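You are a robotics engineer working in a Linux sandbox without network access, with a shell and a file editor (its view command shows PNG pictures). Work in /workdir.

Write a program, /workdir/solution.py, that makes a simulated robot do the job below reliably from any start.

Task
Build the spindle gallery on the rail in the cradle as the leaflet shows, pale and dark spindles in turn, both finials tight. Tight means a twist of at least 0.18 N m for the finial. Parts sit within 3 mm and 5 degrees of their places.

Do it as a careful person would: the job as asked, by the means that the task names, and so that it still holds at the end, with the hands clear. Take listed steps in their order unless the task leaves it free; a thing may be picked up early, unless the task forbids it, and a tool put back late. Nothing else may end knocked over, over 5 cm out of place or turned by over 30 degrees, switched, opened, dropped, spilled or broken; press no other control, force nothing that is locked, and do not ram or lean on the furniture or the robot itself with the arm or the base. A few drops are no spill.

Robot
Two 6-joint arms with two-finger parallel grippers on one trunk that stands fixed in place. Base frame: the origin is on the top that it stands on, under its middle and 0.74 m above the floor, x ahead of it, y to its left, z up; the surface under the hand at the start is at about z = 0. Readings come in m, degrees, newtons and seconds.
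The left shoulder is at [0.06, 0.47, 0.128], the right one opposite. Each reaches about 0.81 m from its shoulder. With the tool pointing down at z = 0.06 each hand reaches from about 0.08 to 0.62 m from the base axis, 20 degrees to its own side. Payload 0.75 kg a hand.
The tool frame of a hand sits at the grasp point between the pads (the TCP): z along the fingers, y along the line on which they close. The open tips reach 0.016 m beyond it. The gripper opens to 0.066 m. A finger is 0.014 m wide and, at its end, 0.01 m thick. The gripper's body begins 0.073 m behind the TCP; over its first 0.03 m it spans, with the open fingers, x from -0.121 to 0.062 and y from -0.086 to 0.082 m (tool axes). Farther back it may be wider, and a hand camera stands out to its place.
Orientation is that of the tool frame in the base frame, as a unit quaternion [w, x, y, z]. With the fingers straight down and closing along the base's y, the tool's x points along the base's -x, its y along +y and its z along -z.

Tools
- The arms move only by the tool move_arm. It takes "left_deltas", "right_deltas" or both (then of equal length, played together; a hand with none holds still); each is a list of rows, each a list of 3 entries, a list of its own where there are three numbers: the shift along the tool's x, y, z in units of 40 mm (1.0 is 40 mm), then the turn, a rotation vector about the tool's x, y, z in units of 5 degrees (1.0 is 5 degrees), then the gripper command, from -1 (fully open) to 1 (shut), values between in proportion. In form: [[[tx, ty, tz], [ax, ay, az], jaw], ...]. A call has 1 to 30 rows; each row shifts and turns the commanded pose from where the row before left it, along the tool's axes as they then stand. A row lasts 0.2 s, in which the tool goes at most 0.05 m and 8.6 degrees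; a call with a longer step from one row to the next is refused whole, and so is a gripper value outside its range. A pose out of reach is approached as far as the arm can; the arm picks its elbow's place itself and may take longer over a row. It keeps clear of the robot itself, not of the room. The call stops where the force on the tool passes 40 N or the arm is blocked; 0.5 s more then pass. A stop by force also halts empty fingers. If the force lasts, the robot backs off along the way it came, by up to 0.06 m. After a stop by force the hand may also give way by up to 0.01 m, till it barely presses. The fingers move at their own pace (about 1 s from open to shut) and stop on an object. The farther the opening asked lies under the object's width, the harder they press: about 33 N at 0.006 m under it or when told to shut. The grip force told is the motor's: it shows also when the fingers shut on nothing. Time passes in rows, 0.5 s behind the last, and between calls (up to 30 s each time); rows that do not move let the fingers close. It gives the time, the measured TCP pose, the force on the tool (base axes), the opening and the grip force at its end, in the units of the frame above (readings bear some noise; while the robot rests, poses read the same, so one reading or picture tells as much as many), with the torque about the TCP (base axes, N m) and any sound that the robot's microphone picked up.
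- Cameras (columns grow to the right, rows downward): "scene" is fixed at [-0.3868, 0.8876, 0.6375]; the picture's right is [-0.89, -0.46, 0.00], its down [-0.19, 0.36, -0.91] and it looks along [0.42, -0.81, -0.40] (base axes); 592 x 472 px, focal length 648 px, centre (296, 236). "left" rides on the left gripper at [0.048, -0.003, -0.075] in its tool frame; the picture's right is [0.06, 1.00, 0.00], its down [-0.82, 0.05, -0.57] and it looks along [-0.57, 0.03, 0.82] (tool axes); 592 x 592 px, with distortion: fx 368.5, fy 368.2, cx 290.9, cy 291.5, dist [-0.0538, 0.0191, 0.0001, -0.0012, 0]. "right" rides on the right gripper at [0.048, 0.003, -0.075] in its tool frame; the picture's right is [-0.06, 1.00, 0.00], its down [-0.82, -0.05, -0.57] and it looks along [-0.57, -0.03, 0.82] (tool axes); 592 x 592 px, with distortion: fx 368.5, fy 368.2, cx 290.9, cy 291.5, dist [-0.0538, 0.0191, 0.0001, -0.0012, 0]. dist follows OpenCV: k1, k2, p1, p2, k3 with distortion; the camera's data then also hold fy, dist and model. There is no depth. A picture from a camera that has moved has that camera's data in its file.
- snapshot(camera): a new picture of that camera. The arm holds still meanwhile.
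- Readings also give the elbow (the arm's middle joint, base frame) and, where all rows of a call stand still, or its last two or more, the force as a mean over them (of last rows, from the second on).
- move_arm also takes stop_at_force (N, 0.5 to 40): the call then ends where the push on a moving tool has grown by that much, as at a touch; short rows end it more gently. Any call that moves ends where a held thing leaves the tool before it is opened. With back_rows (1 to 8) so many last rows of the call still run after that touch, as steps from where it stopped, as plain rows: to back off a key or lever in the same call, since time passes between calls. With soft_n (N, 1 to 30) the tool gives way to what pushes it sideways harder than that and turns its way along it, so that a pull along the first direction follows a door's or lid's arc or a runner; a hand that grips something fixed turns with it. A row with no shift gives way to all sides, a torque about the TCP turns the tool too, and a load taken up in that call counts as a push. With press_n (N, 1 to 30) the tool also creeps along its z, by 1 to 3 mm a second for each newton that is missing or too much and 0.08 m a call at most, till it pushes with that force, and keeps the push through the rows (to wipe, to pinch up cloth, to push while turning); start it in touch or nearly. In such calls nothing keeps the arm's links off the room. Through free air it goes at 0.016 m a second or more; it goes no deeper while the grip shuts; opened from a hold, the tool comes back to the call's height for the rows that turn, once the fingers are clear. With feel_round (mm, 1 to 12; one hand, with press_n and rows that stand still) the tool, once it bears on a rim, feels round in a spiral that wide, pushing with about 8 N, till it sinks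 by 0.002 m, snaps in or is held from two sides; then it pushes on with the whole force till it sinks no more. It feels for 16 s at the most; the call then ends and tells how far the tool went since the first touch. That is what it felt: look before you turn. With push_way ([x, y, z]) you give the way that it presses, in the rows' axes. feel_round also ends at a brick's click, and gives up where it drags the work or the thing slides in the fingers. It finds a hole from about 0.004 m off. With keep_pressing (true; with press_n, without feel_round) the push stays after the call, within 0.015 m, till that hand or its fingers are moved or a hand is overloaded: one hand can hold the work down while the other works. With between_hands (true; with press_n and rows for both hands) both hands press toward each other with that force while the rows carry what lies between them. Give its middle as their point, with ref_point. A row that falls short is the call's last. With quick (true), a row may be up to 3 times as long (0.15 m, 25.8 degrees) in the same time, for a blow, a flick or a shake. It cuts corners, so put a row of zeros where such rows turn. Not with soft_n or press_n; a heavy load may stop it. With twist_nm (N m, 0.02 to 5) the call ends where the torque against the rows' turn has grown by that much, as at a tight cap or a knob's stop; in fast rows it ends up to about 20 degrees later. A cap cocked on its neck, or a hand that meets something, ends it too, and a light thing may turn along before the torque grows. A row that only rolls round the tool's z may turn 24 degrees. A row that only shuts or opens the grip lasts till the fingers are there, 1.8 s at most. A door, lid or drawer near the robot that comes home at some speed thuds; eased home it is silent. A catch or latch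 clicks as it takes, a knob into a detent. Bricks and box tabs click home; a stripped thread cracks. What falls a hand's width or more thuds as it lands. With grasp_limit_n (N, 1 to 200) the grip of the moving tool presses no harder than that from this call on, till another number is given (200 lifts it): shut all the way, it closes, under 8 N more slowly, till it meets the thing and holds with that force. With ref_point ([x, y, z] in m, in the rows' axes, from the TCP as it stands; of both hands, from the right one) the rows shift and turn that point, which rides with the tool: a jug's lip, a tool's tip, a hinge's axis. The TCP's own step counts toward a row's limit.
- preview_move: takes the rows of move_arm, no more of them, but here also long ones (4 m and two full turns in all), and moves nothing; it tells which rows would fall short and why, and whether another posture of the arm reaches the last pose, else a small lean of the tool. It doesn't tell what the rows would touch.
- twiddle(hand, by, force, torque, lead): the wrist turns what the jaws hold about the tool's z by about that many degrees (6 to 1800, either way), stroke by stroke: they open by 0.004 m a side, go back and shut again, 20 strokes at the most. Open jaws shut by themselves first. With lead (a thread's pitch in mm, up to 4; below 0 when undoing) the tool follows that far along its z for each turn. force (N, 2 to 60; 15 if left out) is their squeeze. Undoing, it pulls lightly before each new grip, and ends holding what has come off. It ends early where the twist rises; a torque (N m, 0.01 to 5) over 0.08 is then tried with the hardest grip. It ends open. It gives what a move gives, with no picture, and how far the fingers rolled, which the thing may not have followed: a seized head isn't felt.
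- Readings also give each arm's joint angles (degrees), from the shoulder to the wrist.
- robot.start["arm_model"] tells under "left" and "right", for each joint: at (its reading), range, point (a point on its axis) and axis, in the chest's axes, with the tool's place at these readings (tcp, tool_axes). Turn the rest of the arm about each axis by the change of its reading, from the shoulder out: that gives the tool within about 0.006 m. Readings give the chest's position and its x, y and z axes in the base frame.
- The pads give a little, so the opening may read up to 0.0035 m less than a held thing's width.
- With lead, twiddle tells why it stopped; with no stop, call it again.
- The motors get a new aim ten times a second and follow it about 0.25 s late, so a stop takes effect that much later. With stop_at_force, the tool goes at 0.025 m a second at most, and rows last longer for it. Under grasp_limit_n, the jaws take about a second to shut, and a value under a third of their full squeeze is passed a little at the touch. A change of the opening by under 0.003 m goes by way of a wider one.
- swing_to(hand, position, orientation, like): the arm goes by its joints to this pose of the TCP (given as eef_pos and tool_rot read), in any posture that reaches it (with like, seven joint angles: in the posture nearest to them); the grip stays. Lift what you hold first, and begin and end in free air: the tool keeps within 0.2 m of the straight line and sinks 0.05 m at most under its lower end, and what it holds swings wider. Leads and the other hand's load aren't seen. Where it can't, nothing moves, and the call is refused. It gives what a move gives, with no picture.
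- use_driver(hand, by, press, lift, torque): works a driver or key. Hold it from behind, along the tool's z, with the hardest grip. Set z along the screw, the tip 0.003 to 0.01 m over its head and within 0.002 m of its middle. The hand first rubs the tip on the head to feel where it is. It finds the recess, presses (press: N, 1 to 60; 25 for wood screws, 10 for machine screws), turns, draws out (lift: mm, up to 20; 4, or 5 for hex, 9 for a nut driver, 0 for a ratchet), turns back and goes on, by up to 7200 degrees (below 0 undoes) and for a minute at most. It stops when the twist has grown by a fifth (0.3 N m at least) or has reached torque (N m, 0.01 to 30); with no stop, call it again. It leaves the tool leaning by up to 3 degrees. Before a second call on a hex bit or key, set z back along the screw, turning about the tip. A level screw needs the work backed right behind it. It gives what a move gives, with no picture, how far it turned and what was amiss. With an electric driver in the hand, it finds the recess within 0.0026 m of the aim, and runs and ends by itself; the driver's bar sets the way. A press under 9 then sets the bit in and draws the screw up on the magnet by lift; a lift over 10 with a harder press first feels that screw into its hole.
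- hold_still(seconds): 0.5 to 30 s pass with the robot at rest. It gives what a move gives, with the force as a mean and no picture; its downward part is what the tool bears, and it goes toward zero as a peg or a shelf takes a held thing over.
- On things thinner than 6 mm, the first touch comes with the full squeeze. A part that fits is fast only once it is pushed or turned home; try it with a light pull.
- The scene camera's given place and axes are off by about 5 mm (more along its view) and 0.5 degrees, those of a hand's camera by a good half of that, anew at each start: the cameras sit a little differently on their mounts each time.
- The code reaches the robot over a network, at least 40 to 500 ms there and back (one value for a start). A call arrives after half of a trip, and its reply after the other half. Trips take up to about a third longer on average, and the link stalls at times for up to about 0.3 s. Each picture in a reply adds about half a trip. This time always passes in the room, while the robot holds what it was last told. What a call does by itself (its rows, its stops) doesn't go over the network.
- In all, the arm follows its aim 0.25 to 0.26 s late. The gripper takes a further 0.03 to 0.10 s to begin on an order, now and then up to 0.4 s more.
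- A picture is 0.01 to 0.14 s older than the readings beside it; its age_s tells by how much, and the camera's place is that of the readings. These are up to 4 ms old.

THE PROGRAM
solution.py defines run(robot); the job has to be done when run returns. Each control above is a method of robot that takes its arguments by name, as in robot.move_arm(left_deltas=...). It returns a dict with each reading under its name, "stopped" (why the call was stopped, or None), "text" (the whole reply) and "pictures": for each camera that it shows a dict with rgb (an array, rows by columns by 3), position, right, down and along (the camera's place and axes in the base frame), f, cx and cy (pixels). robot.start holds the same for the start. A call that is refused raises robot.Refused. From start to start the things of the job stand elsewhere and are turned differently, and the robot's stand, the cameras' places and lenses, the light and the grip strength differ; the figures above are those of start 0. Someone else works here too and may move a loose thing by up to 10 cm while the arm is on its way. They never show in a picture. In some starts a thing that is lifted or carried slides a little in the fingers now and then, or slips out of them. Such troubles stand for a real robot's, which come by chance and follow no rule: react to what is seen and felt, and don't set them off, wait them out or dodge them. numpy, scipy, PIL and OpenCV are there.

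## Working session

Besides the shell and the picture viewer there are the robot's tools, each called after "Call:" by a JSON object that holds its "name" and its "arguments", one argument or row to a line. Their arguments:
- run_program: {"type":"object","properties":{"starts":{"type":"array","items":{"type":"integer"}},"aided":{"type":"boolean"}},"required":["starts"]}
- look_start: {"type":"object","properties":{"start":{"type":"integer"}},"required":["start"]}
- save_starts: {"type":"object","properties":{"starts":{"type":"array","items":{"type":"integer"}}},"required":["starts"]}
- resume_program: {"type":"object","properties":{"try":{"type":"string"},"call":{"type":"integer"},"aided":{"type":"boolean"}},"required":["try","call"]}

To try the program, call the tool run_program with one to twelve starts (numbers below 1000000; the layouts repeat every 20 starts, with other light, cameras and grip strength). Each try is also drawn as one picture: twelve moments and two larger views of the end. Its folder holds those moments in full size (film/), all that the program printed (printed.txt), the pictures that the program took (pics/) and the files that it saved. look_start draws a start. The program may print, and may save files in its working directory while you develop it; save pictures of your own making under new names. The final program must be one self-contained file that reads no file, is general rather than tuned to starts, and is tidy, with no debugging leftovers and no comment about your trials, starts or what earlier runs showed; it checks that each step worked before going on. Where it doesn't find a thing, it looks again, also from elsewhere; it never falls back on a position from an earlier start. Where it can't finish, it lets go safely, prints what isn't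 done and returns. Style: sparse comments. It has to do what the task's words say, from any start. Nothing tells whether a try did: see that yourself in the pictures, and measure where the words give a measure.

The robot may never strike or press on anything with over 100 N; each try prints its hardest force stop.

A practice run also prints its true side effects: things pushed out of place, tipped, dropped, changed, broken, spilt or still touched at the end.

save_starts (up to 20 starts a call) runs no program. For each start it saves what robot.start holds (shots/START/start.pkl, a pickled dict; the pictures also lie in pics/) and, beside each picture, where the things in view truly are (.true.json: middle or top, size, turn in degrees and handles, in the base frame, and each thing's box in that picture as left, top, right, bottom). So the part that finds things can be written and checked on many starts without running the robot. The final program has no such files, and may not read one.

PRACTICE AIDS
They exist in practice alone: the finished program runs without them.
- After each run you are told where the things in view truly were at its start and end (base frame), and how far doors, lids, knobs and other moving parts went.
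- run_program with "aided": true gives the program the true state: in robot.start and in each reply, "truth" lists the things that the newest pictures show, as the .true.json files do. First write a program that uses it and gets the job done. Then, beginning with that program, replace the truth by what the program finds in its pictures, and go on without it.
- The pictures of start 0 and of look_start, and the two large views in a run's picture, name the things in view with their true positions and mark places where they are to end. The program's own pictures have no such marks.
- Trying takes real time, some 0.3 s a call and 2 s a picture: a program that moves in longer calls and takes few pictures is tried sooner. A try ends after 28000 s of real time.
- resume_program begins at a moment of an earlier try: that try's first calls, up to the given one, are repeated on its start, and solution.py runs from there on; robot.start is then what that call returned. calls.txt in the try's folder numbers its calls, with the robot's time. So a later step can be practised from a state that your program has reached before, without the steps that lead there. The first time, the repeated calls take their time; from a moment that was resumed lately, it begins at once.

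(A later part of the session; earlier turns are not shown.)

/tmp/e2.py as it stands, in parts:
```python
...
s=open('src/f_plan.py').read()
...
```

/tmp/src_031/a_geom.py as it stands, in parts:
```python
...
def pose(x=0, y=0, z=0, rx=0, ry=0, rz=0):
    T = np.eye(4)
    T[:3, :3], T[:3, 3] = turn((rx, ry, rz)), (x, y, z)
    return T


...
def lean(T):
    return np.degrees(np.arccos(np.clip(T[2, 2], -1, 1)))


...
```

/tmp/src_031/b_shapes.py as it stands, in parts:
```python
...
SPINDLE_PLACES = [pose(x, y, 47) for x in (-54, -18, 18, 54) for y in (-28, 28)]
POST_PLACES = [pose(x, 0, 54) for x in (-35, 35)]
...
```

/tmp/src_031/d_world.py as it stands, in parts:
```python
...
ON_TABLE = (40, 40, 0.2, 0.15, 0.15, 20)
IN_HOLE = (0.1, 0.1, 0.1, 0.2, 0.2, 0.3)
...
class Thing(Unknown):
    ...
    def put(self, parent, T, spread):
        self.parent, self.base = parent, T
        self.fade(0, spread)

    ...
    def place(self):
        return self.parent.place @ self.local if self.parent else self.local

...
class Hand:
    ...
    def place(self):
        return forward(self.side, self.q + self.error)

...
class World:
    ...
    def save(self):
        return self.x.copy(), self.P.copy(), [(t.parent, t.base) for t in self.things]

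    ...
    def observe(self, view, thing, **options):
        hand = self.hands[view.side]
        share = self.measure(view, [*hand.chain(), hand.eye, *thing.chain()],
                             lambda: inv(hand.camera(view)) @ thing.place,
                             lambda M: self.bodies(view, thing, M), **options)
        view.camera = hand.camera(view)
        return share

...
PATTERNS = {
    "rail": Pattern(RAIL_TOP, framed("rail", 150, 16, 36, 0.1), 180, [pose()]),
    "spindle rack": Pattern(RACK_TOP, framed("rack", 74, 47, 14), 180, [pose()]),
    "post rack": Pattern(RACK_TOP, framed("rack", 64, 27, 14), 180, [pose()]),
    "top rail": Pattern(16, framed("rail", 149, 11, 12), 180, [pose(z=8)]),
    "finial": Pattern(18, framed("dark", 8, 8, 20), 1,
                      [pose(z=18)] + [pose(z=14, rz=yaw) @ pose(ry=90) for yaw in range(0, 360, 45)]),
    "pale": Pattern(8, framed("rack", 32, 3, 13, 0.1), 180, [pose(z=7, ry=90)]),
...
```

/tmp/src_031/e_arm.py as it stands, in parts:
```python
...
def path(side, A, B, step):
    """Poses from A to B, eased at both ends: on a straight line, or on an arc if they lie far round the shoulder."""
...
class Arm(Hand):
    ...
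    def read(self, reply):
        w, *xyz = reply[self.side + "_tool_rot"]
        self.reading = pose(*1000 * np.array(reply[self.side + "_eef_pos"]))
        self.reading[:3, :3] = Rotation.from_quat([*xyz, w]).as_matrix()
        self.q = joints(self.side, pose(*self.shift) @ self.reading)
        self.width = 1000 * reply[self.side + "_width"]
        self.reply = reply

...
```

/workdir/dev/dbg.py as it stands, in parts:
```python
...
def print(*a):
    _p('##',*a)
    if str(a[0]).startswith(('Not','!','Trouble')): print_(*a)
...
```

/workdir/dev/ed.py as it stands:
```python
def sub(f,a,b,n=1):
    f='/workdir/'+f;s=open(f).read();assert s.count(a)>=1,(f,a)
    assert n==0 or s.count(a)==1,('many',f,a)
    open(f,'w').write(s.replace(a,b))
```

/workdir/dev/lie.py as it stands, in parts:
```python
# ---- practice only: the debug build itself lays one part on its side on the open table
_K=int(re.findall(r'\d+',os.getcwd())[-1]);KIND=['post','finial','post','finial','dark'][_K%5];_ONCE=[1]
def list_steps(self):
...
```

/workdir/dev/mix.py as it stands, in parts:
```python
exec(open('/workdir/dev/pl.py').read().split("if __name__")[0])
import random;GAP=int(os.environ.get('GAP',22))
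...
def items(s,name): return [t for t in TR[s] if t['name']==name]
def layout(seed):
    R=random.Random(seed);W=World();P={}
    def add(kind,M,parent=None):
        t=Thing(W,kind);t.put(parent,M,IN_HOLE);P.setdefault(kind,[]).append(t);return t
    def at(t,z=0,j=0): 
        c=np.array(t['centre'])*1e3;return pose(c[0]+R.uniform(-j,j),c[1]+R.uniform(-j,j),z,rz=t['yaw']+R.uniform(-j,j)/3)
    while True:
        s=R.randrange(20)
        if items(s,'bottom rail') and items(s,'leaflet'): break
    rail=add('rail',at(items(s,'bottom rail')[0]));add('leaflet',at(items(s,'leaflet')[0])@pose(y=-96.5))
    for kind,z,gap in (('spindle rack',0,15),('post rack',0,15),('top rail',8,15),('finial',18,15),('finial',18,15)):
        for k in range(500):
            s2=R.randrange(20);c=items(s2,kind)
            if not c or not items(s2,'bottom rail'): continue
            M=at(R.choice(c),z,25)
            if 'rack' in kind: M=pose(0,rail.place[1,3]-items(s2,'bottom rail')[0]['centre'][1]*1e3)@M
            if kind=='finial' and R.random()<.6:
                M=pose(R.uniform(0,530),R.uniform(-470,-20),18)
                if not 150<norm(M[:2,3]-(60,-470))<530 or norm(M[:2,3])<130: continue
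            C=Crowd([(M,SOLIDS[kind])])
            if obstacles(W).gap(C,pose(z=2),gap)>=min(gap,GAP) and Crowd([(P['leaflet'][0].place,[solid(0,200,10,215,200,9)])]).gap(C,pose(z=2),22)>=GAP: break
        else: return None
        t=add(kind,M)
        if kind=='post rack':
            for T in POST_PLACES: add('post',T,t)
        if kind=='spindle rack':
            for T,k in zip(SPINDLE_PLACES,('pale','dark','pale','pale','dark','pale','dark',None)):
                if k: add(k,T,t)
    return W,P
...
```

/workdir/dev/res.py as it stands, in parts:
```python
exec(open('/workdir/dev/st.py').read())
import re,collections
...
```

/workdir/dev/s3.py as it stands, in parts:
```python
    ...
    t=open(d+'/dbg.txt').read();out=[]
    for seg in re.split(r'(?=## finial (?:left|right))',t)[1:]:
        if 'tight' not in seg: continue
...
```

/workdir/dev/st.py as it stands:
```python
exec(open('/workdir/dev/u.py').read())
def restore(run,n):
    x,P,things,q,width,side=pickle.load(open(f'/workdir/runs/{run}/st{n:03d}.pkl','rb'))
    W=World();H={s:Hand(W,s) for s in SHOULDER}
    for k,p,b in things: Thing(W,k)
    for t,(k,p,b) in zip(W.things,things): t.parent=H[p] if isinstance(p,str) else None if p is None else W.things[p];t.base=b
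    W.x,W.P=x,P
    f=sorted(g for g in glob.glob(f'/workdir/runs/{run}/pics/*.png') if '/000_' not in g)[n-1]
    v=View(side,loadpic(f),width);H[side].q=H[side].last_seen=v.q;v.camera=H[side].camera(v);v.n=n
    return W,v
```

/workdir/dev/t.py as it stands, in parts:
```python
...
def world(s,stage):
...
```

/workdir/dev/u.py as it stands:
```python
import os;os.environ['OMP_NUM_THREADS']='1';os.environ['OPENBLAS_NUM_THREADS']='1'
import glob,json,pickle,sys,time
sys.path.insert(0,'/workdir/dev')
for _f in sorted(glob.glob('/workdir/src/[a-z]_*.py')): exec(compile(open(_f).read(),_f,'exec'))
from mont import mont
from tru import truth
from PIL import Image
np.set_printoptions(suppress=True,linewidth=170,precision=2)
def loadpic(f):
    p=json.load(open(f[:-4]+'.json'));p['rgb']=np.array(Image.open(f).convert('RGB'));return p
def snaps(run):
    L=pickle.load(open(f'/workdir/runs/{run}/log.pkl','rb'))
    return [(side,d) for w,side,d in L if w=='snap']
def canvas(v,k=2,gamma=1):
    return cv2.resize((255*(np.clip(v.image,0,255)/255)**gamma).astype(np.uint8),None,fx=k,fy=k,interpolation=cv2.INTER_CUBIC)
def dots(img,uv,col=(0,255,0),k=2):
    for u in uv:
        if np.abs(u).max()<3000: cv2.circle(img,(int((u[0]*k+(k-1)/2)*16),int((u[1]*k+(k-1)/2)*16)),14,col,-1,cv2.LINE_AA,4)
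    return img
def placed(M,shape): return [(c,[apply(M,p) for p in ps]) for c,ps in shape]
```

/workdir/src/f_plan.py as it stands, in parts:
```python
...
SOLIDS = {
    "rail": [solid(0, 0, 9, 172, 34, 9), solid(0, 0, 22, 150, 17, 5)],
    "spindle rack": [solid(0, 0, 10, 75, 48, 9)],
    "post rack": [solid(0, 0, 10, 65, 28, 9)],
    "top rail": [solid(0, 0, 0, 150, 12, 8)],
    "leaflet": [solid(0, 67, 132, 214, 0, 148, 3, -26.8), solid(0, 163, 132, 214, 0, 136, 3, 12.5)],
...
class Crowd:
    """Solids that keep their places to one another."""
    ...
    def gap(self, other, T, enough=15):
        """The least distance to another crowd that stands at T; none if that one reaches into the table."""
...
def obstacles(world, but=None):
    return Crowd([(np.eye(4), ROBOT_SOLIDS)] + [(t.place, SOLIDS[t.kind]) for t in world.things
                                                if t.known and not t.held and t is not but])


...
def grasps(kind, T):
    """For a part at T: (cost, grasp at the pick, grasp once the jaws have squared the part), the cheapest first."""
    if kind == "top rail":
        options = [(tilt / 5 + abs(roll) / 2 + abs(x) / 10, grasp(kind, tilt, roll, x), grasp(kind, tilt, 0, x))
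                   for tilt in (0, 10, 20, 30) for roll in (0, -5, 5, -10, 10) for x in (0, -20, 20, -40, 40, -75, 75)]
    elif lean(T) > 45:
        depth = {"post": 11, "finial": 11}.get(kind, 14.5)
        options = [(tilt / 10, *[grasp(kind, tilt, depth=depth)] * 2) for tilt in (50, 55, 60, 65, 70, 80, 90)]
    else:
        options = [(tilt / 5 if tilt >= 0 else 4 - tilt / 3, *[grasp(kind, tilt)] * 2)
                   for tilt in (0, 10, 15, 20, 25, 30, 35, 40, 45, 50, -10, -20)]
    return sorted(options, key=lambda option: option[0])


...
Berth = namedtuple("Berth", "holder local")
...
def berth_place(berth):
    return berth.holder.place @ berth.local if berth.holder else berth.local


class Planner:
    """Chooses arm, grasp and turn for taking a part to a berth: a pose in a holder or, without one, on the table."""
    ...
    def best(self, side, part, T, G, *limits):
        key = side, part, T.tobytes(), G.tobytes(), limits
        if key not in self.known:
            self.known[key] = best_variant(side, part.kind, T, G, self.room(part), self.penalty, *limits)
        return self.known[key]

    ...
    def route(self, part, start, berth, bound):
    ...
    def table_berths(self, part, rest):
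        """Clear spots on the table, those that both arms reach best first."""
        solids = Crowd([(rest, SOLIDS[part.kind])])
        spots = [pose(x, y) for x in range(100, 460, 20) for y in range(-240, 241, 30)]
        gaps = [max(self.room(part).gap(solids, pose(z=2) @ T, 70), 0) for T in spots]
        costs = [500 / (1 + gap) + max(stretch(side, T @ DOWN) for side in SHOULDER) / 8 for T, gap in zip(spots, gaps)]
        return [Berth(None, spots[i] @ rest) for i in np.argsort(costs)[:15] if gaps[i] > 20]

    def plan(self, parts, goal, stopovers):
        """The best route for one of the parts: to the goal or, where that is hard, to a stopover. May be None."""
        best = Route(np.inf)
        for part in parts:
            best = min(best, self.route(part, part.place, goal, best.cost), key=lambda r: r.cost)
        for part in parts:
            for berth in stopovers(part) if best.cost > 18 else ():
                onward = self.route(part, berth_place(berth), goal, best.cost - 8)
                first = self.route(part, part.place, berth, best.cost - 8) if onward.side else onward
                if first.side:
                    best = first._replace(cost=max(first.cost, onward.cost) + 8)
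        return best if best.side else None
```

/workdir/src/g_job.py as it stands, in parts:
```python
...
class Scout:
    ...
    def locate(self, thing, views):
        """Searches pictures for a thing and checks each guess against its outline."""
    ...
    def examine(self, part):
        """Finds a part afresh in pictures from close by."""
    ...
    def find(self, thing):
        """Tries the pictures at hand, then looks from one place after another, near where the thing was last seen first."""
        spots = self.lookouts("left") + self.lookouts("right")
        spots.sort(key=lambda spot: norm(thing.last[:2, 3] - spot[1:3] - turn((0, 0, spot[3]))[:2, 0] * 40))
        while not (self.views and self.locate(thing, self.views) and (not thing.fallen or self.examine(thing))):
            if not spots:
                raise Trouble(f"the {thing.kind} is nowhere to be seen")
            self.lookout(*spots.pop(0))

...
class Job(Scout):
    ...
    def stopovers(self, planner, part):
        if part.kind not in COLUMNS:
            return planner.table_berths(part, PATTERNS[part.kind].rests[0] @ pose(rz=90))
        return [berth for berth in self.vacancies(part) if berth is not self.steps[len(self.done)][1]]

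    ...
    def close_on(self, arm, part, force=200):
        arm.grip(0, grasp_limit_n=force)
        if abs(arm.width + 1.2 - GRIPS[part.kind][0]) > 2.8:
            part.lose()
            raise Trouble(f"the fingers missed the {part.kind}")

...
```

View /tmp/a.png

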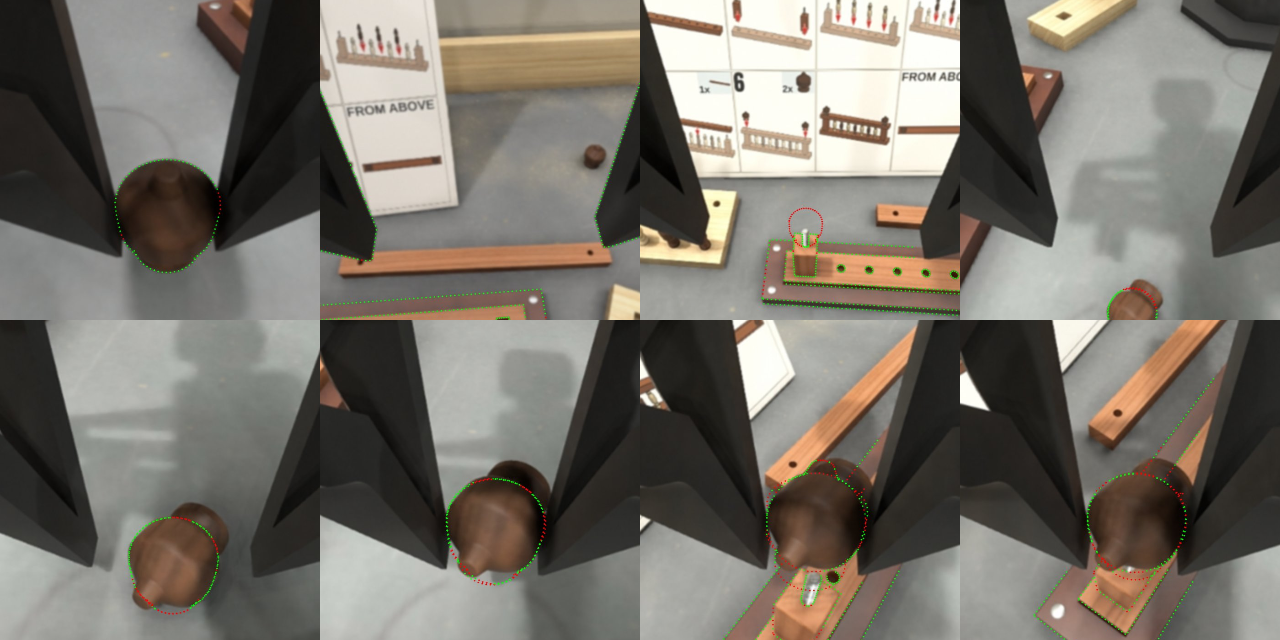

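```bash
cd /workdir; cat > /tmp/t10.py <<'EOF'
exec(open('/workdir/dev/st.py').read())
import re as R
# normal close-up shares of an upright finial on the table
S=[]
for f in glob.glob('/workdir/runs/0[23][0-9]_*/dbg.txt'):
    if int(f.split('/')[3][:3]) not in (28,29,30,31,33): continue
    on=0;d={}
    for l in open(f):
        if l.startswith('## finial'): on=1;d={}
        if on and l.startswith('   fit') and ' finial  ' in l:
            a=l.split();d[a[1]]=max(d.get(a[1],0),float(a[3]) if a[3]!='None' else 0)
        if on and ('grasp_limit_n' in l or 'Trouble' in l):
            on=0
            if 'Trouble' not in l: S.append(list(d.values()))
print(len(S),'per-pick best',np.percentile([max(s) for s in S],[0,2,10,50]),'last',np.percentile([s[-1] for s in S],[0,2,10,50]),'first',np.percentile([s[0] for s in S],[0,2,10,50]))
for run,ns in (('036_start103',(26,27,28,29)),('036_start101',(26,27,28,29))):
  for n in ns:
    W,v=restore(run,n+(n==26));W2,v=restore(run,n)
    f=[t for t in W.things if t.kind=='finial' and t.known];f=min(f,key=lambda t:norm(t.place[:2,3]-(142,-60)));xy=f.place[:2,3]
    W=W2;f=W.things[[i for i,t in enumerate(W.things) if t.kind=='finial'][0]]
    fs=[t for t in W.things if t.kind=='finial'];f=next((t for t in fs if not t.known),None) or min(fs,key=lambda t:norm(t.place[:2,3]-xy))
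    b=W.save();o=[]
    for rest in PATTERNS['finial'].rests:
        W.restore(b);f.put(None,pose(*xy)@rest,ON_TABLE);s=W.observe(v,f,least=.3,widest=10)
        o.append('%.2f/%d'%(s or 0,np.degrees(np.arctan2(f.place[1,2],f.place[0,2]))))
    print(run,n,*o)
EOF
python /tmp/t10.py; grep "locate finial\|^## finial" runs/036_start106/dbg.txt | cut -c1-80
```

```text
147 per-pick best [0.87 0.95 0.98 1.  ] last [0.73 0.78 0.85 0.98] first [0.87 0.91 0.95 0.98]
036_start103 26 0.89/-151 0.61/6 0.78/70 0.83/70 0.50/149 0.41/-161 0.37/-129 0.61/-86 0.45/-51
036_start103 27 0.58/109 0.35/-3 0.88/66 0.86/67 0.27/135 0.25/180 0.41/-136 0.41/-87 0.27/-45
036_start103 28 0.64/73 0.26/0 0.74/65 0.62/71 0.21/135 0.32/-175 0.37/-138 0.40/-90 0.25/-45
036_start103 29 0.62/106 0.28/0 0.67/64 0.38/76 0.21/135 0.22/180 0.32/-140 0.35/-87 0.27/-45
036_start101 26 0.77/11 0.60/12 0.50/40 0.39/91 0.64/144 0.62/178 0.56/-143 0.47/-74 0.48/-42
036_start101 27 0.68/-34 0.37/9 0.34/37 0.29/90 0.47/139 0.59/172 0.35/-141 0.27/-90 0.30/-45
036_start101 28 0.73/102 0.26/0 0.31/28 0.24/90 0.49/141 0.49/170 0.29/-135 0.25/-90 0.31/-54
036_start101 29 0.55/114 0.40/5 0.35/37 0.26/90 0.33/136 0.28/180 0.29/-135 0.24/-90 0.20/-45
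locate finial True [ 286.8 -468.8   18. ] 7.2
locate finial True [  21.4 -287.7   18. ] 0.3
## finial right 8.4 lean 0 [120.   0.  18.]
locate finial False
locate finial False
locate finial False
locate finial True [ 19.  -79.4  14. ] -82.2
locate finial True [ 20.  -76.2  14. ] -50.1
## finial right 22.6 lean 55 [100. -90.  18.]
## finial left 3.0 lean 0 [128.   0. 117.]
```

```bash
cd /workdir; sed -n '/def fit/,$p' src/c_view.py; python - <<'E'
exec(open('/workdir/dev/u.py').read())
fs=[f'/workdir/runs/036_start101/v{n:03d}.jpg' for n in (27,28,29,51)]
ims=[cv2.resize(cv2.imread(f)[400:1100,240:940],(320,320)) for f in fs if os.path.exists(f)]
cv2.imwrite('/tmp/a.png',np.hstack(ims[:4]))
E
```

```text
    def fit(self, M0, S, scene, widest=20):
        """Fits a pose, expected at M0 in camera axes with covariance S. scene(M) gives the bodies and those to fit."""
        x, reaches = np.zeros(6), (5, 4, 3, 2)
        P, normal, step = self.outline(*scene(M0))
        if len(P) >= 12:
            J = self.slopes(M0, P, normal)
            spread = min(widest, np.median(np.sqrt((J @ S * J).sum(1))))
            if spread > 3:
                offset = normal @ self.best_shift(self.project(P), normal, step, spread)
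                x, reaches = np.linalg.solve(J.T @ J / len(P) + inv(S), J.T @ offset / len(P)), (8, 6, 4, 3, 2)
        first = best = self.settle(M0, S, scene, x, reaches)
        if first.share > 0.3 and first.lengthwise < 0.8:  # long edges and rows of holes also fit where they are not
            for slide in first.slides():
                start = unpose(pose(*first.step) @ slide)
                other = self.settle(M0, S + np.outer(start - first.step, start - first.step), scene, start, (6, 4, 3, 2))
                needed = max(0.12, (surprise(other.step, S) - surprise(first.step, S)) / (6 * other.witnesses + 1))
                if other.share > best.share and other.lengthwise > max(best.lengthwise, first.lengthwise + needed, 0.65):
                    best = other
        return best
```

View /tmp/a.png

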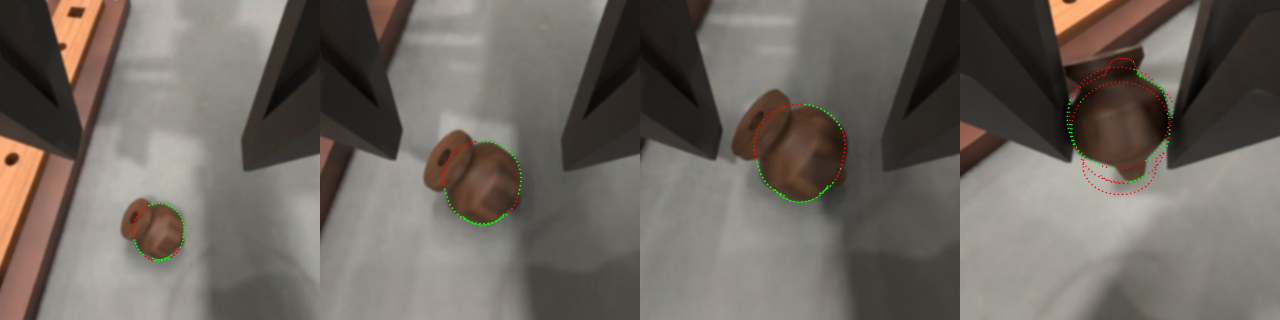

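```bash
cd /workdir; cp -r src /tmp/src_036; cat > /tmp/t11.py <<'EOF'
exec(open('/workdir/dev/st.py').read())
for run,ns in (('036_start103',(27,28,29)),('036_start101',(27,28,29,33,41,47))):
  for n in ns:
    W,v=restore(run,n)
    f=min([t for t in W.things if t.kind=='finial'],key=lambda t:norm(t.place[:2,3]-(142,-60)));xy=f.place[:2,3]
    b=W.save();o=[]
    for L,z in ((0,18),(77,14.6),(90,14),(139,13.5)):
        s=[]
        for yaw in range(0,360,45) if L else (0,):
            W.restore(b);f.put(None,pose(*xy,z,rz=yaw)@pose(ry=L),ON_TABLE);s.append(W.observe(v,f,least=.3,widest=10) or 0)
        o.append('%d: %s'%(L,np.sort(s)[::-1][:3]))
    print(run,n,*o)
EOF
python /tmp/t11.py
```

```text
036_start103 27 0: [0.58] 77: [0.99 0.99 0.42] 90: [0.88 0.86 0.41] 139: [0.77 0.75 0.54]
036_start103 28 0: [0.64] 77: [1.   0.99 0.43] 90: [0.74 0.62 0.4 ] 139: [0.56 0.54 0.53]
036_start103 29 0: [0.62] 77: [0.35 0.35 0.3 ] 90: [0.67 0.38 0.35] 139: [0.6  0.55 0.54]
036_start101 27 0: [0.68] 77: [0.73 0.69 0.35] 90: [0.59 0.47 0.37] 139: [0.89 0.66 0.65]
036_start101 28 0: [0.73] 77: [0.66 0.41 0.32] 90: [0.49 0.49 0.31] 139: [0.85 0.51 0.46]
036_start101 29 0: [0.55] 77: [0.39 0.35 0.33] 90: [0.4  0.35 0.33] 139: [0.86 0.6  0.54]
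036_start101 33 0: [0.62] 77: [0.79 0.74 0.43] 90: [0.64 0.47 0.46] 139: [0.89 0.6  0.54]
036_start101 41 0: [0.76] 77: [0.64 0.53 0.39] 90: [0.51 0.44 0.38] 139: [0.97 0.71 0.68]
036_start101 47 0: [0.59] 77: [0.77 0.49 0.44] 90: [0.74 0.46 0.45] 139: [0.86 0.62 0.54]
```

```bash
cd /workdir; cat > /tmp/e3.py <<'EOF'
exec(open('/workdir/dev/ed.py').read())
sub('src/d_world.py','''[pose(z=18)] + [pose(z=14, rz=yaw) @ pose(ry=90) for yaw in range(0, 360, 45)]),''','''[pose(z=18)] + [pose(z=z, rz=yaw) @ pose(ry=tilt) for z, tilt in ((13.5, 139), (14, 90), (14.6, 77))
                                      for yaw in range(0, 360, 45)]),''')
sub('src/f_plan.py','''for tilt in (50, 55, 60, 65, 70, 80, 90)]''','''for tilt in (50, 55, 60, 65, 70, 80, 90, 110)]''')
sub('src/f_plan.py','''    def plan(self, parts, goal, stopovers):''','''    def lay_anew(self, part, goals):
        """A route that lays a fallen part down so that it can then be stood up at one of the goals. May be None."""
        for yaw in range(0, 360, 45):
            for berth in self.table_berths(part, pose(rz=yaw) @ PATTERNS[part.kind].rests[-1])[:3]:
                first = self.route(part, part.place, berth, np.inf)
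                if first.side and any(self.route(part, berth.local, goal, np.inf).side for goal in goals):
                    return first

    def plan(self, parts, goal, stopovers):''')
sub('src/f_plan.py','''        return best if best.side else None
''','''        if best.side:
            return best
        return next(filter(None, (self.lay_anew(p, [goal] + stopovers(p)[:4]) for p in parts if p.fallen)), None)
''')
sub('src/g_job.py','''        while not (self.views and self.locate(thing, self.views) and (not thing.fallen or self.examine(thing))):
            if not spots:''','''        dropped = thing.kind == "finial" and (thing.last[2, 3] > 30 or lean(thing.last) > 45)
        while not (self.views and self.locate(thing, self.views) and (not (dropped or thing.fallen) or self.examine(thing))):
            if not spots:''')
EOF
python /tmp/e3.py
cat > /tmp/t12.py <<'EOF'
exec(open('/workdir/dev/mix.py').read().rsplit('if __name__',1)[0])
def one(seed):
    R=random.Random(seed);s=R.randrange(20)
    if not(items(s,'bottom rail') and items(s,'leaflet') and items(s,'top rail') and items(s,'finial') and items(s,'post rack') and items(s,'spindle rack')): return None
    W,P=world(s);rail=P['rail'][0];kind=['finial','post','finial','dark'][seed%4];part=P[kind][0]
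    if kind!='post':
        for t,x in zip(P.get('post',[]),(-128,128)): t.put(rail,pose(x,0,62),IN_HOLE)
        for t,x in zip(P.get('pale',[]),(90,30,-30,-90)): t.put(rail,pose(x,0,55),IN_HOLE)
    if kind=='finial':
        for t,x in zip(P.get('dark',[]),(60,0,-60)): t.put(rail,pose(x,0,55),IN_HOLE)
        P['top rail'][0].put(rail,pose(z=91),IN_HOLE)
    goal=Berth(rail,{'finial':pose(128,0,117),'post':pose(128,0,62),'dark':pose(0,0,55)}[kind])
    rests=PATTERNS[kind].rests[kind=='finial':]
    for k in range(200):
        M=pose(R.uniform(100,420),R.uniform(-400,100) if kind!='dark' else R.uniform(-100,400),rz=R.uniform(0,360))@R.choice(rests)
        if obstacles(W,but=part).gap(Crowd([(M,SOLIDS[kind])]),pose(z=6),30)>=8: break
    part.put(None,M,IN_HOLE);out=[];t=time.process_time()
    for rep in range(4):
        pl=Planner(W,lambda *a:0)
        def stop(p):
            if kind=='finial': return pl.table_berths(p,PATTERNS[kind].rests[0]@pose(rz=90))
            rack=P['post rack' if kind=='post' else 'spindle rack'][0]
            B=[Berth(rail,pose(x,0,62 if kind=='post' else 55)) for x in ((-128,) if kind=='post' else (60,-60))]+[Berth(rack,T) for T in (POST_PLACES if kind=='post' else SPINDLE_PLACES)]
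            return [b for b in B if all(norm(berth_place(b)[:3,3]-t.place[:3,3])>10 for t in W.things)]
        f=pl.plan([part],goal,stop)
        if not f: out.append('NONE');break
        part.put(*f.berth,IN_HOLE);out.append('%s%d>%d'%(f.side[0],180-lean(f.grasp),lean(part.place)))
        if f.berth is goal: break
    return kind,M[:2,3].round().tolist(),round(lean(M)),out,round(time.process_time()-t)
with Pool(2) as p:
    n=0
    for r in p.imap_unordered(one,range(56)):
        if r: print(*r,end=' ; ',flush=True)
EOF
timeout 575 python /tmp/t12.py
```

```text
post [321.0, -282.0] 90 ['r59>0'] 0 ; finial [129.0, -219.0] 77 ['r50>0', 'r0>0'] 5 ; finial [416.0, -134.0] 77 ['NONE'] 10 ; dark [183.0, 17.0] 90 ['r90>90', 'l80>0', 'l0>0'] 7 ; post [178.0, -231.0] 90 ['NONE'] 3 ; finial [197.0, -39.0] 139 ['r110>77', 'r59>0', 'r0>0'] 10 ; dark [128.0, 109.0] 90 ['l70>0', 'l25>0'] 3 ; finial [363.0, -157.0] 139 ['NONE'] 11 ; post [301.0, -256.0] 90 ['r80>0'] 0 ; finial [110.0, -159.0] 90 ['r50>0', 'r0>0'] 4 ; dark [377.0, 328.0] 90 ['l54>0', 'l0>0'] 2 ; finial [127.0, -276.0] 139 ['NONE'] 11 ; post [197.0, 44.0] 90 ['r70>0'] 0 ; finial [187.0, -272.0] 77 ['r50>0', 'r0>0'] 3 ; dark [380.0, 299.0] 90 ['l54>0', 'l0>0'] 2 ; finial [103.0, -213.0] 90 ['r110>77', 'r59>0', 'r0>0'] 13 ; post [138.0, -51.0] 90 ['r80>0'] 0 ; finial [139.0, -176.0] 90 ['r54>0', 'r0>0'] 3 ; finial [250.0, -258.0] 139 ['NONE'] 10 ; dark [351.0, 160.0] 90 ['l80>0', 'l14>0'] 4 ; post [232.0, -180.0] 90 ['r54>0'] 0 ; finial [178.0, -93.0] 77 ['r59>0', 'r0>0'] 4 ; finial [183.0, -82.0] 90 ['l90>77', 'l59>0', 'r0>0'] 8 ; post [293.0, -376.0] 90 ['r80>90', 'r65>0'] 1 ; finial [369.0, -309.0] 139 ['r110>77', 'r59>0', 'r0>0'] 10 ; finial [311.0, -184.0] 139 ['NONE'] 10 ; dark [324.0, 379.0] 90 ['l54>0', 'l0>0']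 2 ; post [116.0, -108.0] 90 ['r54>0'] 0 ; finial [142.0, -168.0] 139 ['r110>77', 'l59>0', 'r0>0'] 10 ; finial [359.0, -94.0] 139 ['NONE'] 10 ; dark [144.0, -44.0] 90 ['l80>0', 'l14>0'] 5 ; post [148.0, -274.0] 90 ['r54>0'] 0 ; finial [259.0, -40.0] 77 ['r90>77', 'r50>0', 'r0>0'] 8 ; dark [191.0, 383.0] 90 ['l65>0', 'l0>0'] 2 ; finial [186.0, -74.0] 90 ['r50>0', 'r0>0'] 4 ; post [135.0, -100.0] 90 ['r59>0'] 0 ; finial [131.0, -226.0] 139 ['r110>77', 'r59>0', 'r0>0'] 14 ; finial [248.0, -378.0] 77 ['r50>0', 'r0>0'] 5 ; finial [285.0, -138.0] 77 ['r59>0', 'r0>0'] 5 ; post [420.0, 80.0] 90 ['NONE'] 3 ; dark [407.0, -86.0] 90 ['NONE'] 13 ; finial [108.0, -262.0] 77 ['r54>0', 'r0>0'] 4 ; dark [315.0, 296.0] 90 ['l54>0', 'l14>0'] 3 ; post [142.0, -13.0] 90 ['l65>0'] 0 ; finial [172.0, -385.0] 139 ['r110>77', 'r59>0', 'r0>0'] 10 ; finial [228.0, -106.0] 139 ['r110>77', 'l59>0', 'r0>0'] 8 ; dark [311.0, 379.0] 90 ['l54>0', 'l10>0'] 2 ; finial [201.0, -122.0] 77 ['r50>0', 'r0>0'] 3 ; post [205.0, 77.0] 90 ['r110>90', 'r80>0'] 1 ; dark [224.0, 39.0] 90 ['l54>0', 'l0>0'] 2 ; finial [374.0, -218.0] 77 ['r50>0', 'r0>0'] 3 ; finial [117.0, -37.0] 90 ['r50>0', 'r0>0'] 3 ; post [369.0, -391.0] 90 ['NONE'] 2 ; dark [369.0, 274.0] 90 ['l54>0', 'l25>0'] 3 ; finial [240.0, -251.0] 90 ['r80>77', 'l59>0', 'r0>0'] 7 ; 
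```

```bash
cd /workdir; sed -i 's/(50, 55, 60, 65, 70, 80, 90, 110)\]/(50, 55, 60, 65, 70, 80, 90, 105, 125)]/' src/f_plan.py; timeout 500 python /tmp/t12.py | tr ';' '\n' | grep -c NONE; sed -i "s/KIND=\['post','finial','post','finial','dark'\]\[_K%5\]/KIND='finial'/" dev/lie.py; sh b.sh; cat dev/lie.py >> solution.py
```

```text
8
1677 solution.py
```

Call:
{"name": "run_program", "arguments": {
  "starts": [101,103,102,104,108,109]
}}

```text
start 101: the program ran to its end; ended at 279 s after 125 calls; force stops 0; side effects: none; picture: runs/037_start101/film.png
truly, at the start (base frame, m): top rail middle [0.319, -0.037, 0.008], turned -91.0 degrees; pale spindle middle [0.202, 0.267, 0.047], turned -57.0 degrees; dark spindle middle [0.242, 0.207, 0.047], turned -57.0 degrees; pale spindle middle [0.222, 0.237, 0.047], turned -57.0 degrees; dark spindle middle [0.261, 0.177, 0.047], turned -57.0 degrees; pale spindle middle [0.289, 0.238, 0.047], turned -57.0 degrees; dark spindle middle [0.249, 0.298, 0.047], turned -57.0 degrees; pale spindle middle [0.269, 0.268, 0.047], turned -57.0 degrees; corner post middle [0.266, -0.328, 0.054], turned -94.0 degrees; corner post middle [0.261, -0.397, 0.054], turned -94.0 degrees; finial middle [0.352, -0.261, 0.018], turned -21.0 degrees; finial middle [0.38, -0.338, 0.018], turned 8.0 degrees; spindle rack middle [0.255, 0.237, 0.01], turned -57.0 degrees; bottom rail middle [0.24, -0.088, 0.018], turned -90.0 degrees; leaflet middle [0.492, -0.085, 0.133], turned -92.0 degrees; post rack middle [0.263, -0.363, 0.01], turned -94.0 degrees
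truly, at the end (base frame, m): top rail middle [0.319, -0.037, 0.008], turned -91.0 degrees; pale spindle middle [0.202, 0.267, 0.047], turned -57.0 degrees; dark spindle middle [0.242, 0.207, 0.047], turned -57.0 degrees; pale spindle middle [0.222, 0.237, 0.047], turned -57.0 degrees; dark spindle middle [0.261, 0.177, 0.047], turned -57.0 degrees; pale spindle middle [0.289, 0.238, 0.047], turned -57.0 degrees; dark spindle middle [0.249, 0.298, 0.047], turned -57.0 degrees; pale spindle middle [0.269, 0.268, 0.047], turned -57.0 degrees; corner post middle [0.266, -0.328, 0.054], turned -95.0 degrees; corner post middle [0.24, 0.04, 0.062], turned -1.0 degrees; finial middle [0.352, -0.261, 0.018], turned -21.0 degrees; finial middle [0.24, 0.04, 0.123], turned 166.0 degrees; post rack middle [0.263, -0.363, 0.01], turned -95.0 degrees; spindle rack middle [0.255, 0.237, 0.01], turned -57.0 degrees; guide disc middle [0.31, -0.818, 0.006], turned -90.0 degrees
! let go at [141. -23.  38.] 51
Trouble: rehearsal
! finial on stud
real 409 cpu 73 looks 44

start 103: the program ran to its end; ended at 303 s after 150 calls; force stops 0; side effects: none; picture: runs/037_start103/film.png
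truly, at the start (base frame, m): top rail middle [0.365, -0.194, 0.008], turned -92.0 degrees; pale spindle middle [0.314, 0.263, 0.047], turned -91.0 degrees; dark spindle middle [0.313, 0.191, 0.047], turned -91.0 degrees; pale spindle middle [0.313, 0.227, 0.047], turned -91.0 degrees; dark spindle middle [0.312, 0.155, 0.047], turned -91.0 degrees; pale spindle middle [0.369, 0.19, 0.047], turned -91.0 degrees; dark spindle middle [0.37, 0.262, 0.047], turned -91.0 degrees; pale spindle middle [0.369, 0.226, 0.047], turned -91.0 degrees; corner post middle [0.288, -0.353, 0.054], turned -116.0 degrees; corner post middle [0.257, -0.416, 0.054], turned -116.0 degrees; finial middle [0.153, -0.108, 0.018], turned -19.0 degrees; finial middle [0.5, -0.364, 0.018], turned 175.0 degrees; spindle rack middle [0.341, 0.209, 0.01], turned -91.0 degrees; bottom rail middle [0.29, -0.088, 0.018], turned -90.0 degrees; leaflet middle [0.523, 0.04, 0.133], turned -86.0 degrees; post rack middle [0.272, -0.385, 0.01], turned -116.0 degrees
truly, at the end (base frame, m): top rail middle [0.365, -0.194, 0.008], turned -92.0 degrees; pale spindle middle [0.314, 0.263, 0.047], turned -91.0 degrees; dark spindle middle [0.313, 0.191, 0.047], turned -91.0 degrees; pale spindle middle [0.313, 0.227, 0.047], turned -91.0 degrees; dark spindle middle [0.312, 0.155, 0.047], turned -91.0 degrees; pale spindle middle [0.369, 0.19, 0.047], turned -91.0 degrees; dark spindle middle [0.37, 0.262, 0.047], turned -91.0 degrees; pale spindle middle [0.369, 0.226, 0.047], turned -91.0 degrees; corner post middle [0.29, 0.04, 0.062], turned -90.0 degrees; corner post middle [0.256, -0.417, 0.054], turned -115.0 degrees; finial middle [0.29, 0.04, 0.123], turned 108.0 degrees; finial middle [0.5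, -0.364, 0.018], turned 175.0 degrees; post rack middle [0.271, -0.385, 0.01], turned -115.0 degrees; spindle rack middle [0.341, 0.209, 0.01], turned -91.0 degrees
! shifted 17 post held 0.8 [-0.1  0.  -0.   0.2  1.5 -0.1]
! shifted 19 post held 0.86 [ 0.2 -0.   0.3 -0.1 -0.7 -0.2]
! let go at [184.   6.  39.] 51
Trouble: rehearsal
! finial on stud
real 426 cpu 77 looks 53

start 102: the program ran to its end; ended at 287 s after 141 calls; force stops 0; side effects: none; picture: runs/037_start102/film.png
truly, at the start (base frame, m): top rail middle [0.458, -0.118, 0.008], turned -85.0 degrees; pale spindle middle [0.266, 0.274, 0.047], turned -122.0 degrees; dark spindle middle [0.228, 0.213, 0.047], turned -122.0 degrees; pale spindle middle [0.247, 0.244, 0.047], turned -122.0 degrees; dark spindle middle [0.209, 0.183, 0.047], turned -122.0 degrees; pale spindle middle [0.275, 0.184, 0.047], turned -122.0 degrees; dark spindle middle [0.314, 0.244, 0.047], turned -122.0 degrees; pale spindle middle [0.294, 0.214, 0.047], turned -122.0 degrees; corner post middle [0.406, -0.37, 0.054], turned -117.0 degrees; corner post middle [0.374, -0.432, 0.054], turned -117.0 degrees; finial middle [0.221, -0.45, 0.018], turned 32.0 degrees; finial middle [0.168, -0.274, 0.018], turned 161.0 degrees; spindle rack middle [0.261, 0.214, 0.01], turned -122.0 degrees; bottom rail middle [0.34, -0.088, 0.018], turned -90.0 degrees; leaflet middle [0.603, -0.117, 0.133], turned -91.0 degrees; post rack middle [0.39, -0.401, 0.01], turned -117.0 degrees
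truly, at the end (base frame, m): top rail middle [0.458, -0.118, 0.008], turned -85.0 degrees; pale spindle middle [0.266, 0.274, 0.047], turned -122.0 degrees; dark spindle middle [0.228, 0.213, 0.047], turned -122.0 degrees; pale spindle middle [0.247, 0.244, 0.047], turned -122.0 degrees; dark spindle middle [0.209, 0.183, 0.047], turned -122.0 degrees; pale spindle middle [0.275, 0.184, 0.047], turned -122.0 degrees; dark spindle middle [0.314, 0.244, 0.047], turned -122.0 degrees; pale spindle middle [0.294, 0.214, 0.047], turned -122.0 degrees; corner post middle [0.406, -0.37, 0.054], turned -117.0 degrees; corner post middle [0.34, 0.04, 0.062], turned 0.0 degrees; finial middle [0.221, -0.45, 0.018], turned 32.0 degrees; finial middle [0.34, 0.04, 0.123], turned 164.0 degrees; post rack middle [0.39, -0.401, 0.01], turned -117.0 degrees; spindle rack middle [0.261, 0.214, 0.01], turned -122.0 degrees
! shifted 16 post held 0.87 [-0.4  0.   0.1  0.2  3.2  0.4]
! let go at [184.   7.  39.] 51
Trouble: rehearsal
! finial on stud
real 417 cpu 72 looks 51

start 104: the program ran to its end; ended at 274 s after 133 calls; force stops 0; side effects: none; picture: runs/037_start104/film.png
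truly, at the start (base frame, m): top rail middle [0.389, -0.061, 0.008], turned -92.0 degrees; pale spindle middle [0.204, 0.305, 0.047], turned -51.0 degrees; dark spindle middle [0.249, 0.249, 0.047], turned -51.0 degrees; pale spindle middle [0.226, 0.277, 0.047], turned -51.0 degrees; dark spindle middle [0.271, 0.221, 0.047], turned -51.0 degrees; pale spindle middle [0.292, 0.284, 0.047], turned -51.0 degrees; dark spindle middle [0.247, 0.34, 0.047], turned -51.0 degrees; pale spindle middle [0.27, 0.312, 0.047], turned -51.0 degrees; corner post middle [0.2, -0.299, 0.054], turned -59.0 degrees; corner post middle [0.236, -0.359, 0.054], turned -59.0 degrees; finial middle [0.181, -0.166, 0.018], turned 109.0 degrees; finial middle [0.428, -0.401, 0.018], turned -25.0 degrees; bottom rail middle [0.29, -0.038, 0.018], turned -90.0 degrees; spindle rack middle [0.259, 0.28, 0.01], turned -51.0 degrees; leaflet middle [0.539, -0.035, 0.133], turned -94.0 degrees; post rack middle [0.218, -0.329, 0.01], turned -59.0 degrees
truly, at the end (base frame, m): top rail middle [0.389, -0.061, 0.008], turned -92.0 degrees; pale spindle middle [0.204, 0.305, 0.047], turned -51.0 degrees; dark spindle middle [0.249, 0.249, 0.047], turned -51.0 degrees; pale spindle middle [0.226, 0.277, 0.047], turned -51.0 degrees; dark spindle middle [0.271, 0.221, 0.047], turned -51.0 degrees; pale spindle middle [0.292, 0.284, 0.047], turned -51.0 degrees; dark spindle middle [0.247, 0.34, 0.047], turned -51.0 degrees; pale spindle middle [0.27, 0.312, 0.047], turned -51.0 degrees; corner post middle [0.29, 0.091, 0.062], turned -1.0 degrees; finial middle [0.29, 0.091, 0.123], turned -40.0 degrees; finial middle [0.428, -0.401, 0.018], turned -25.0 degrees; post rack middle [0.217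, -0.329, 0.01], turned -60.0 degrees; spindle rack middle [0.259, 0.28, 0.01], turned -51.0 degrees; guide disc middle [0.36, -0.768, 0.006], turned -90.0 degrees
! let go at [184.   7.  39.] 51
Trouble: rehearsal
! finial on stud
real 413 cpu 74 looks 48

start 108: the program ran to its end; ended at 278 s after 132 calls; force stops 0; side effects: none; picture: runs/037_start108/film.png
truly, at the start (base frame, m): top rail middle [0.375, -0.046, 0.008], turned -86.0 degrees; pale spindle middle [0.283, 0.3, 0.047], turned -88.0 degrees; dark spindle middle [0.285, 0.228, 0.047], turned -88.0 degrees; pale spindle middle [0.284, 0.264, 0.047], turned -88.0 degrees; dark spindle middle [0.286, 0.192, 0.047], turned -88.0 degrees; pale spindle middle [0.341, 0.23, 0.047], turned -88.0 degrees; dark spindle middle [0.339, 0.302, 0.047], turned -88.0 degrees; pale spindle middle [0.34, 0.266, 0.047], turned -88.0 degrees; corner post middle [0.237, -0.296, 0.054], turned -87.0 degrees; corner post middle [0.241, -0.366, 0.054], turned -87.0 degrees; finial middle [0.523, -0.223, 0.018], turned -44.0 degrees; finial middle [0.069, -0.137, 0.018], turned 175.0 degrees; spindle rack middle [0.312, 0.247, 0.01], turned -88.0 degrees; bottom rail middle [0.29, -0.038, 0.018], turned -90.0 degrees; leaflet middle [0.526, 0.069, 0.133], turned -89.0 degrees; post rack middle [0.239, -0.331, 0.01], turned -87.0 degrees
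truly, at the end (base frame, m): top rail middle [0.375, -0.046, 0.008], turned -86.0 degrees; pale spindle middle [0.283, 0.3, 0.047], turned -88.0 degrees; dark spindle middle [0.285, 0.228, 0.047], turned -88.0 degrees; pale spindle middle [0.284, 0.264, 0.047], turned -88.0 degrees; dark spindle middle [0.286, 0.192, 0.047], turned -88.0 degrees; pale spindle middle [0.341, 0.23, 0.047], turned -88.0 degrees; dark spindle middle [0.339, 0.302, 0.047], turned -88.0 degrees; pale spindle middle [0.34, 0.266, 0.047], turned -88.0 degrees; corner post middle [0.237, -0.296, 0.054], turned -87.0 degrees; corner post middle [0.29, 0.091, 0.062], turned -1.0 degrees; finial middle [0.29, 0.091, 0.123], turned 19.0 degrees; finial middle [0.069, -0.137, 0.018], turned 175.0 degrees; post rack middle [0.239, -0.331, 0.01], turned -87.0 degrees; spindle rack middle [0.312, 0.247, 0.01], turned -88.0 degrees; guide disc middle [0.36, -0.768, 0.006], turned -90.0 degrees
! let go at [182.   6.  37.] 51
Trouble: rehearsal
! finial on stud
real 410 cpu 76 looks 46

start 109: the program ran to its end; ended at 398 s after 191 calls; force stops 0; side effects: none; picture: runs/037_start109/film.png
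truly, at the start (base frame, m): top rail middle [0.123, 0.194, 0.008], turned 68.0 degrees; pale spindle middle [0.323, 0.327, 0.047], turned -93.0 degrees; dark spindle middle [0.319, 0.255, 0.047], turned -93.0 degrees; pale spindle middle [0.321, 0.291, 0.047], turned -93.0 degrees; dark spindle middle [0.317, 0.219, 0.047], turned -93.0 degrees; pale spindle middle [0.375, 0.252, 0.047], turned -93.0 degrees; dark spindle middle [0.379, 0.324, 0.047], turned -93.0 degrees; pale spindle middle [0.377, 0.288, 0.047], turned -93.0 degrees; corner post middle [0.393, -0.205, 0.054], turned -87.0 degrees; corner post middle [0.397, -0.275, 0.054], turned -87.0 degrees; finial middle [0.191, -0.207, 0.018], turned 64.0 degrees; finial middle [0.192, -0.083, 0.018], turned 42.0 degrees; bottom rail middle [0.29, 0.012, 0.018], turned -90.0 degrees; leaflet middle [0.529, 0.064, 0.133], turned -86.0 degrees; post rack middle [0.395, -0.24, 0.01], turned -87.0 degrees; spindle rack middle [0.348, 0.272, 0.01], turned -93.0 degrees
truly, at the end (base frame, m): top rail middle [0.123, 0.194, 0.008], turned 68.0 degrees; pale spindle middle [0.323, 0.327, 0.047], turned -93.0 degrees; dark spindle middle [0.319, 0.255, 0.047], turned -93.0 degrees; pale spindle middle [0.321, 0.291, 0.047], turned -93.0 degrees; dark spindle middle [0.317, 0.219, 0.047], turned -93.0 degrees; pale spindle middle [0.375, 0.252, 0.047], turned -93.0 degrees; dark spindle middle [0.379, 0.324, 0.047], turned -93.0 degrees; pale spindle middle [0.377, 0.288, 0.047], turned -93.0 degrees; corner post middle [0.29, 0.14, 0.062], turned -2.0 degrees; corner post middle [0.397, -0.275, 0.054], turned -86.0 degrees; finial middle [0.191, -0.207, 0.018], turned 64.0 degrees; finial middle [0.29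, 0.14, 0.123], turned -10.0 degrees; spindle rack middle [0.348, 0.272, 0.01], turned -93.0 degrees; post rack middle [0.394, -0.24, 0.01], turned -86.0 degrees; guide disc middle [0.36, -0.718, 0.006], turned -90.0 degrees; rubber drum middle [0.36, -0.818, 0.025], turned -90.0 degrees
! let go at [183.  -9.  38.] 50
Trouble: rehearsal
! finial on stud
real 519 cpu 89 looks 67
```

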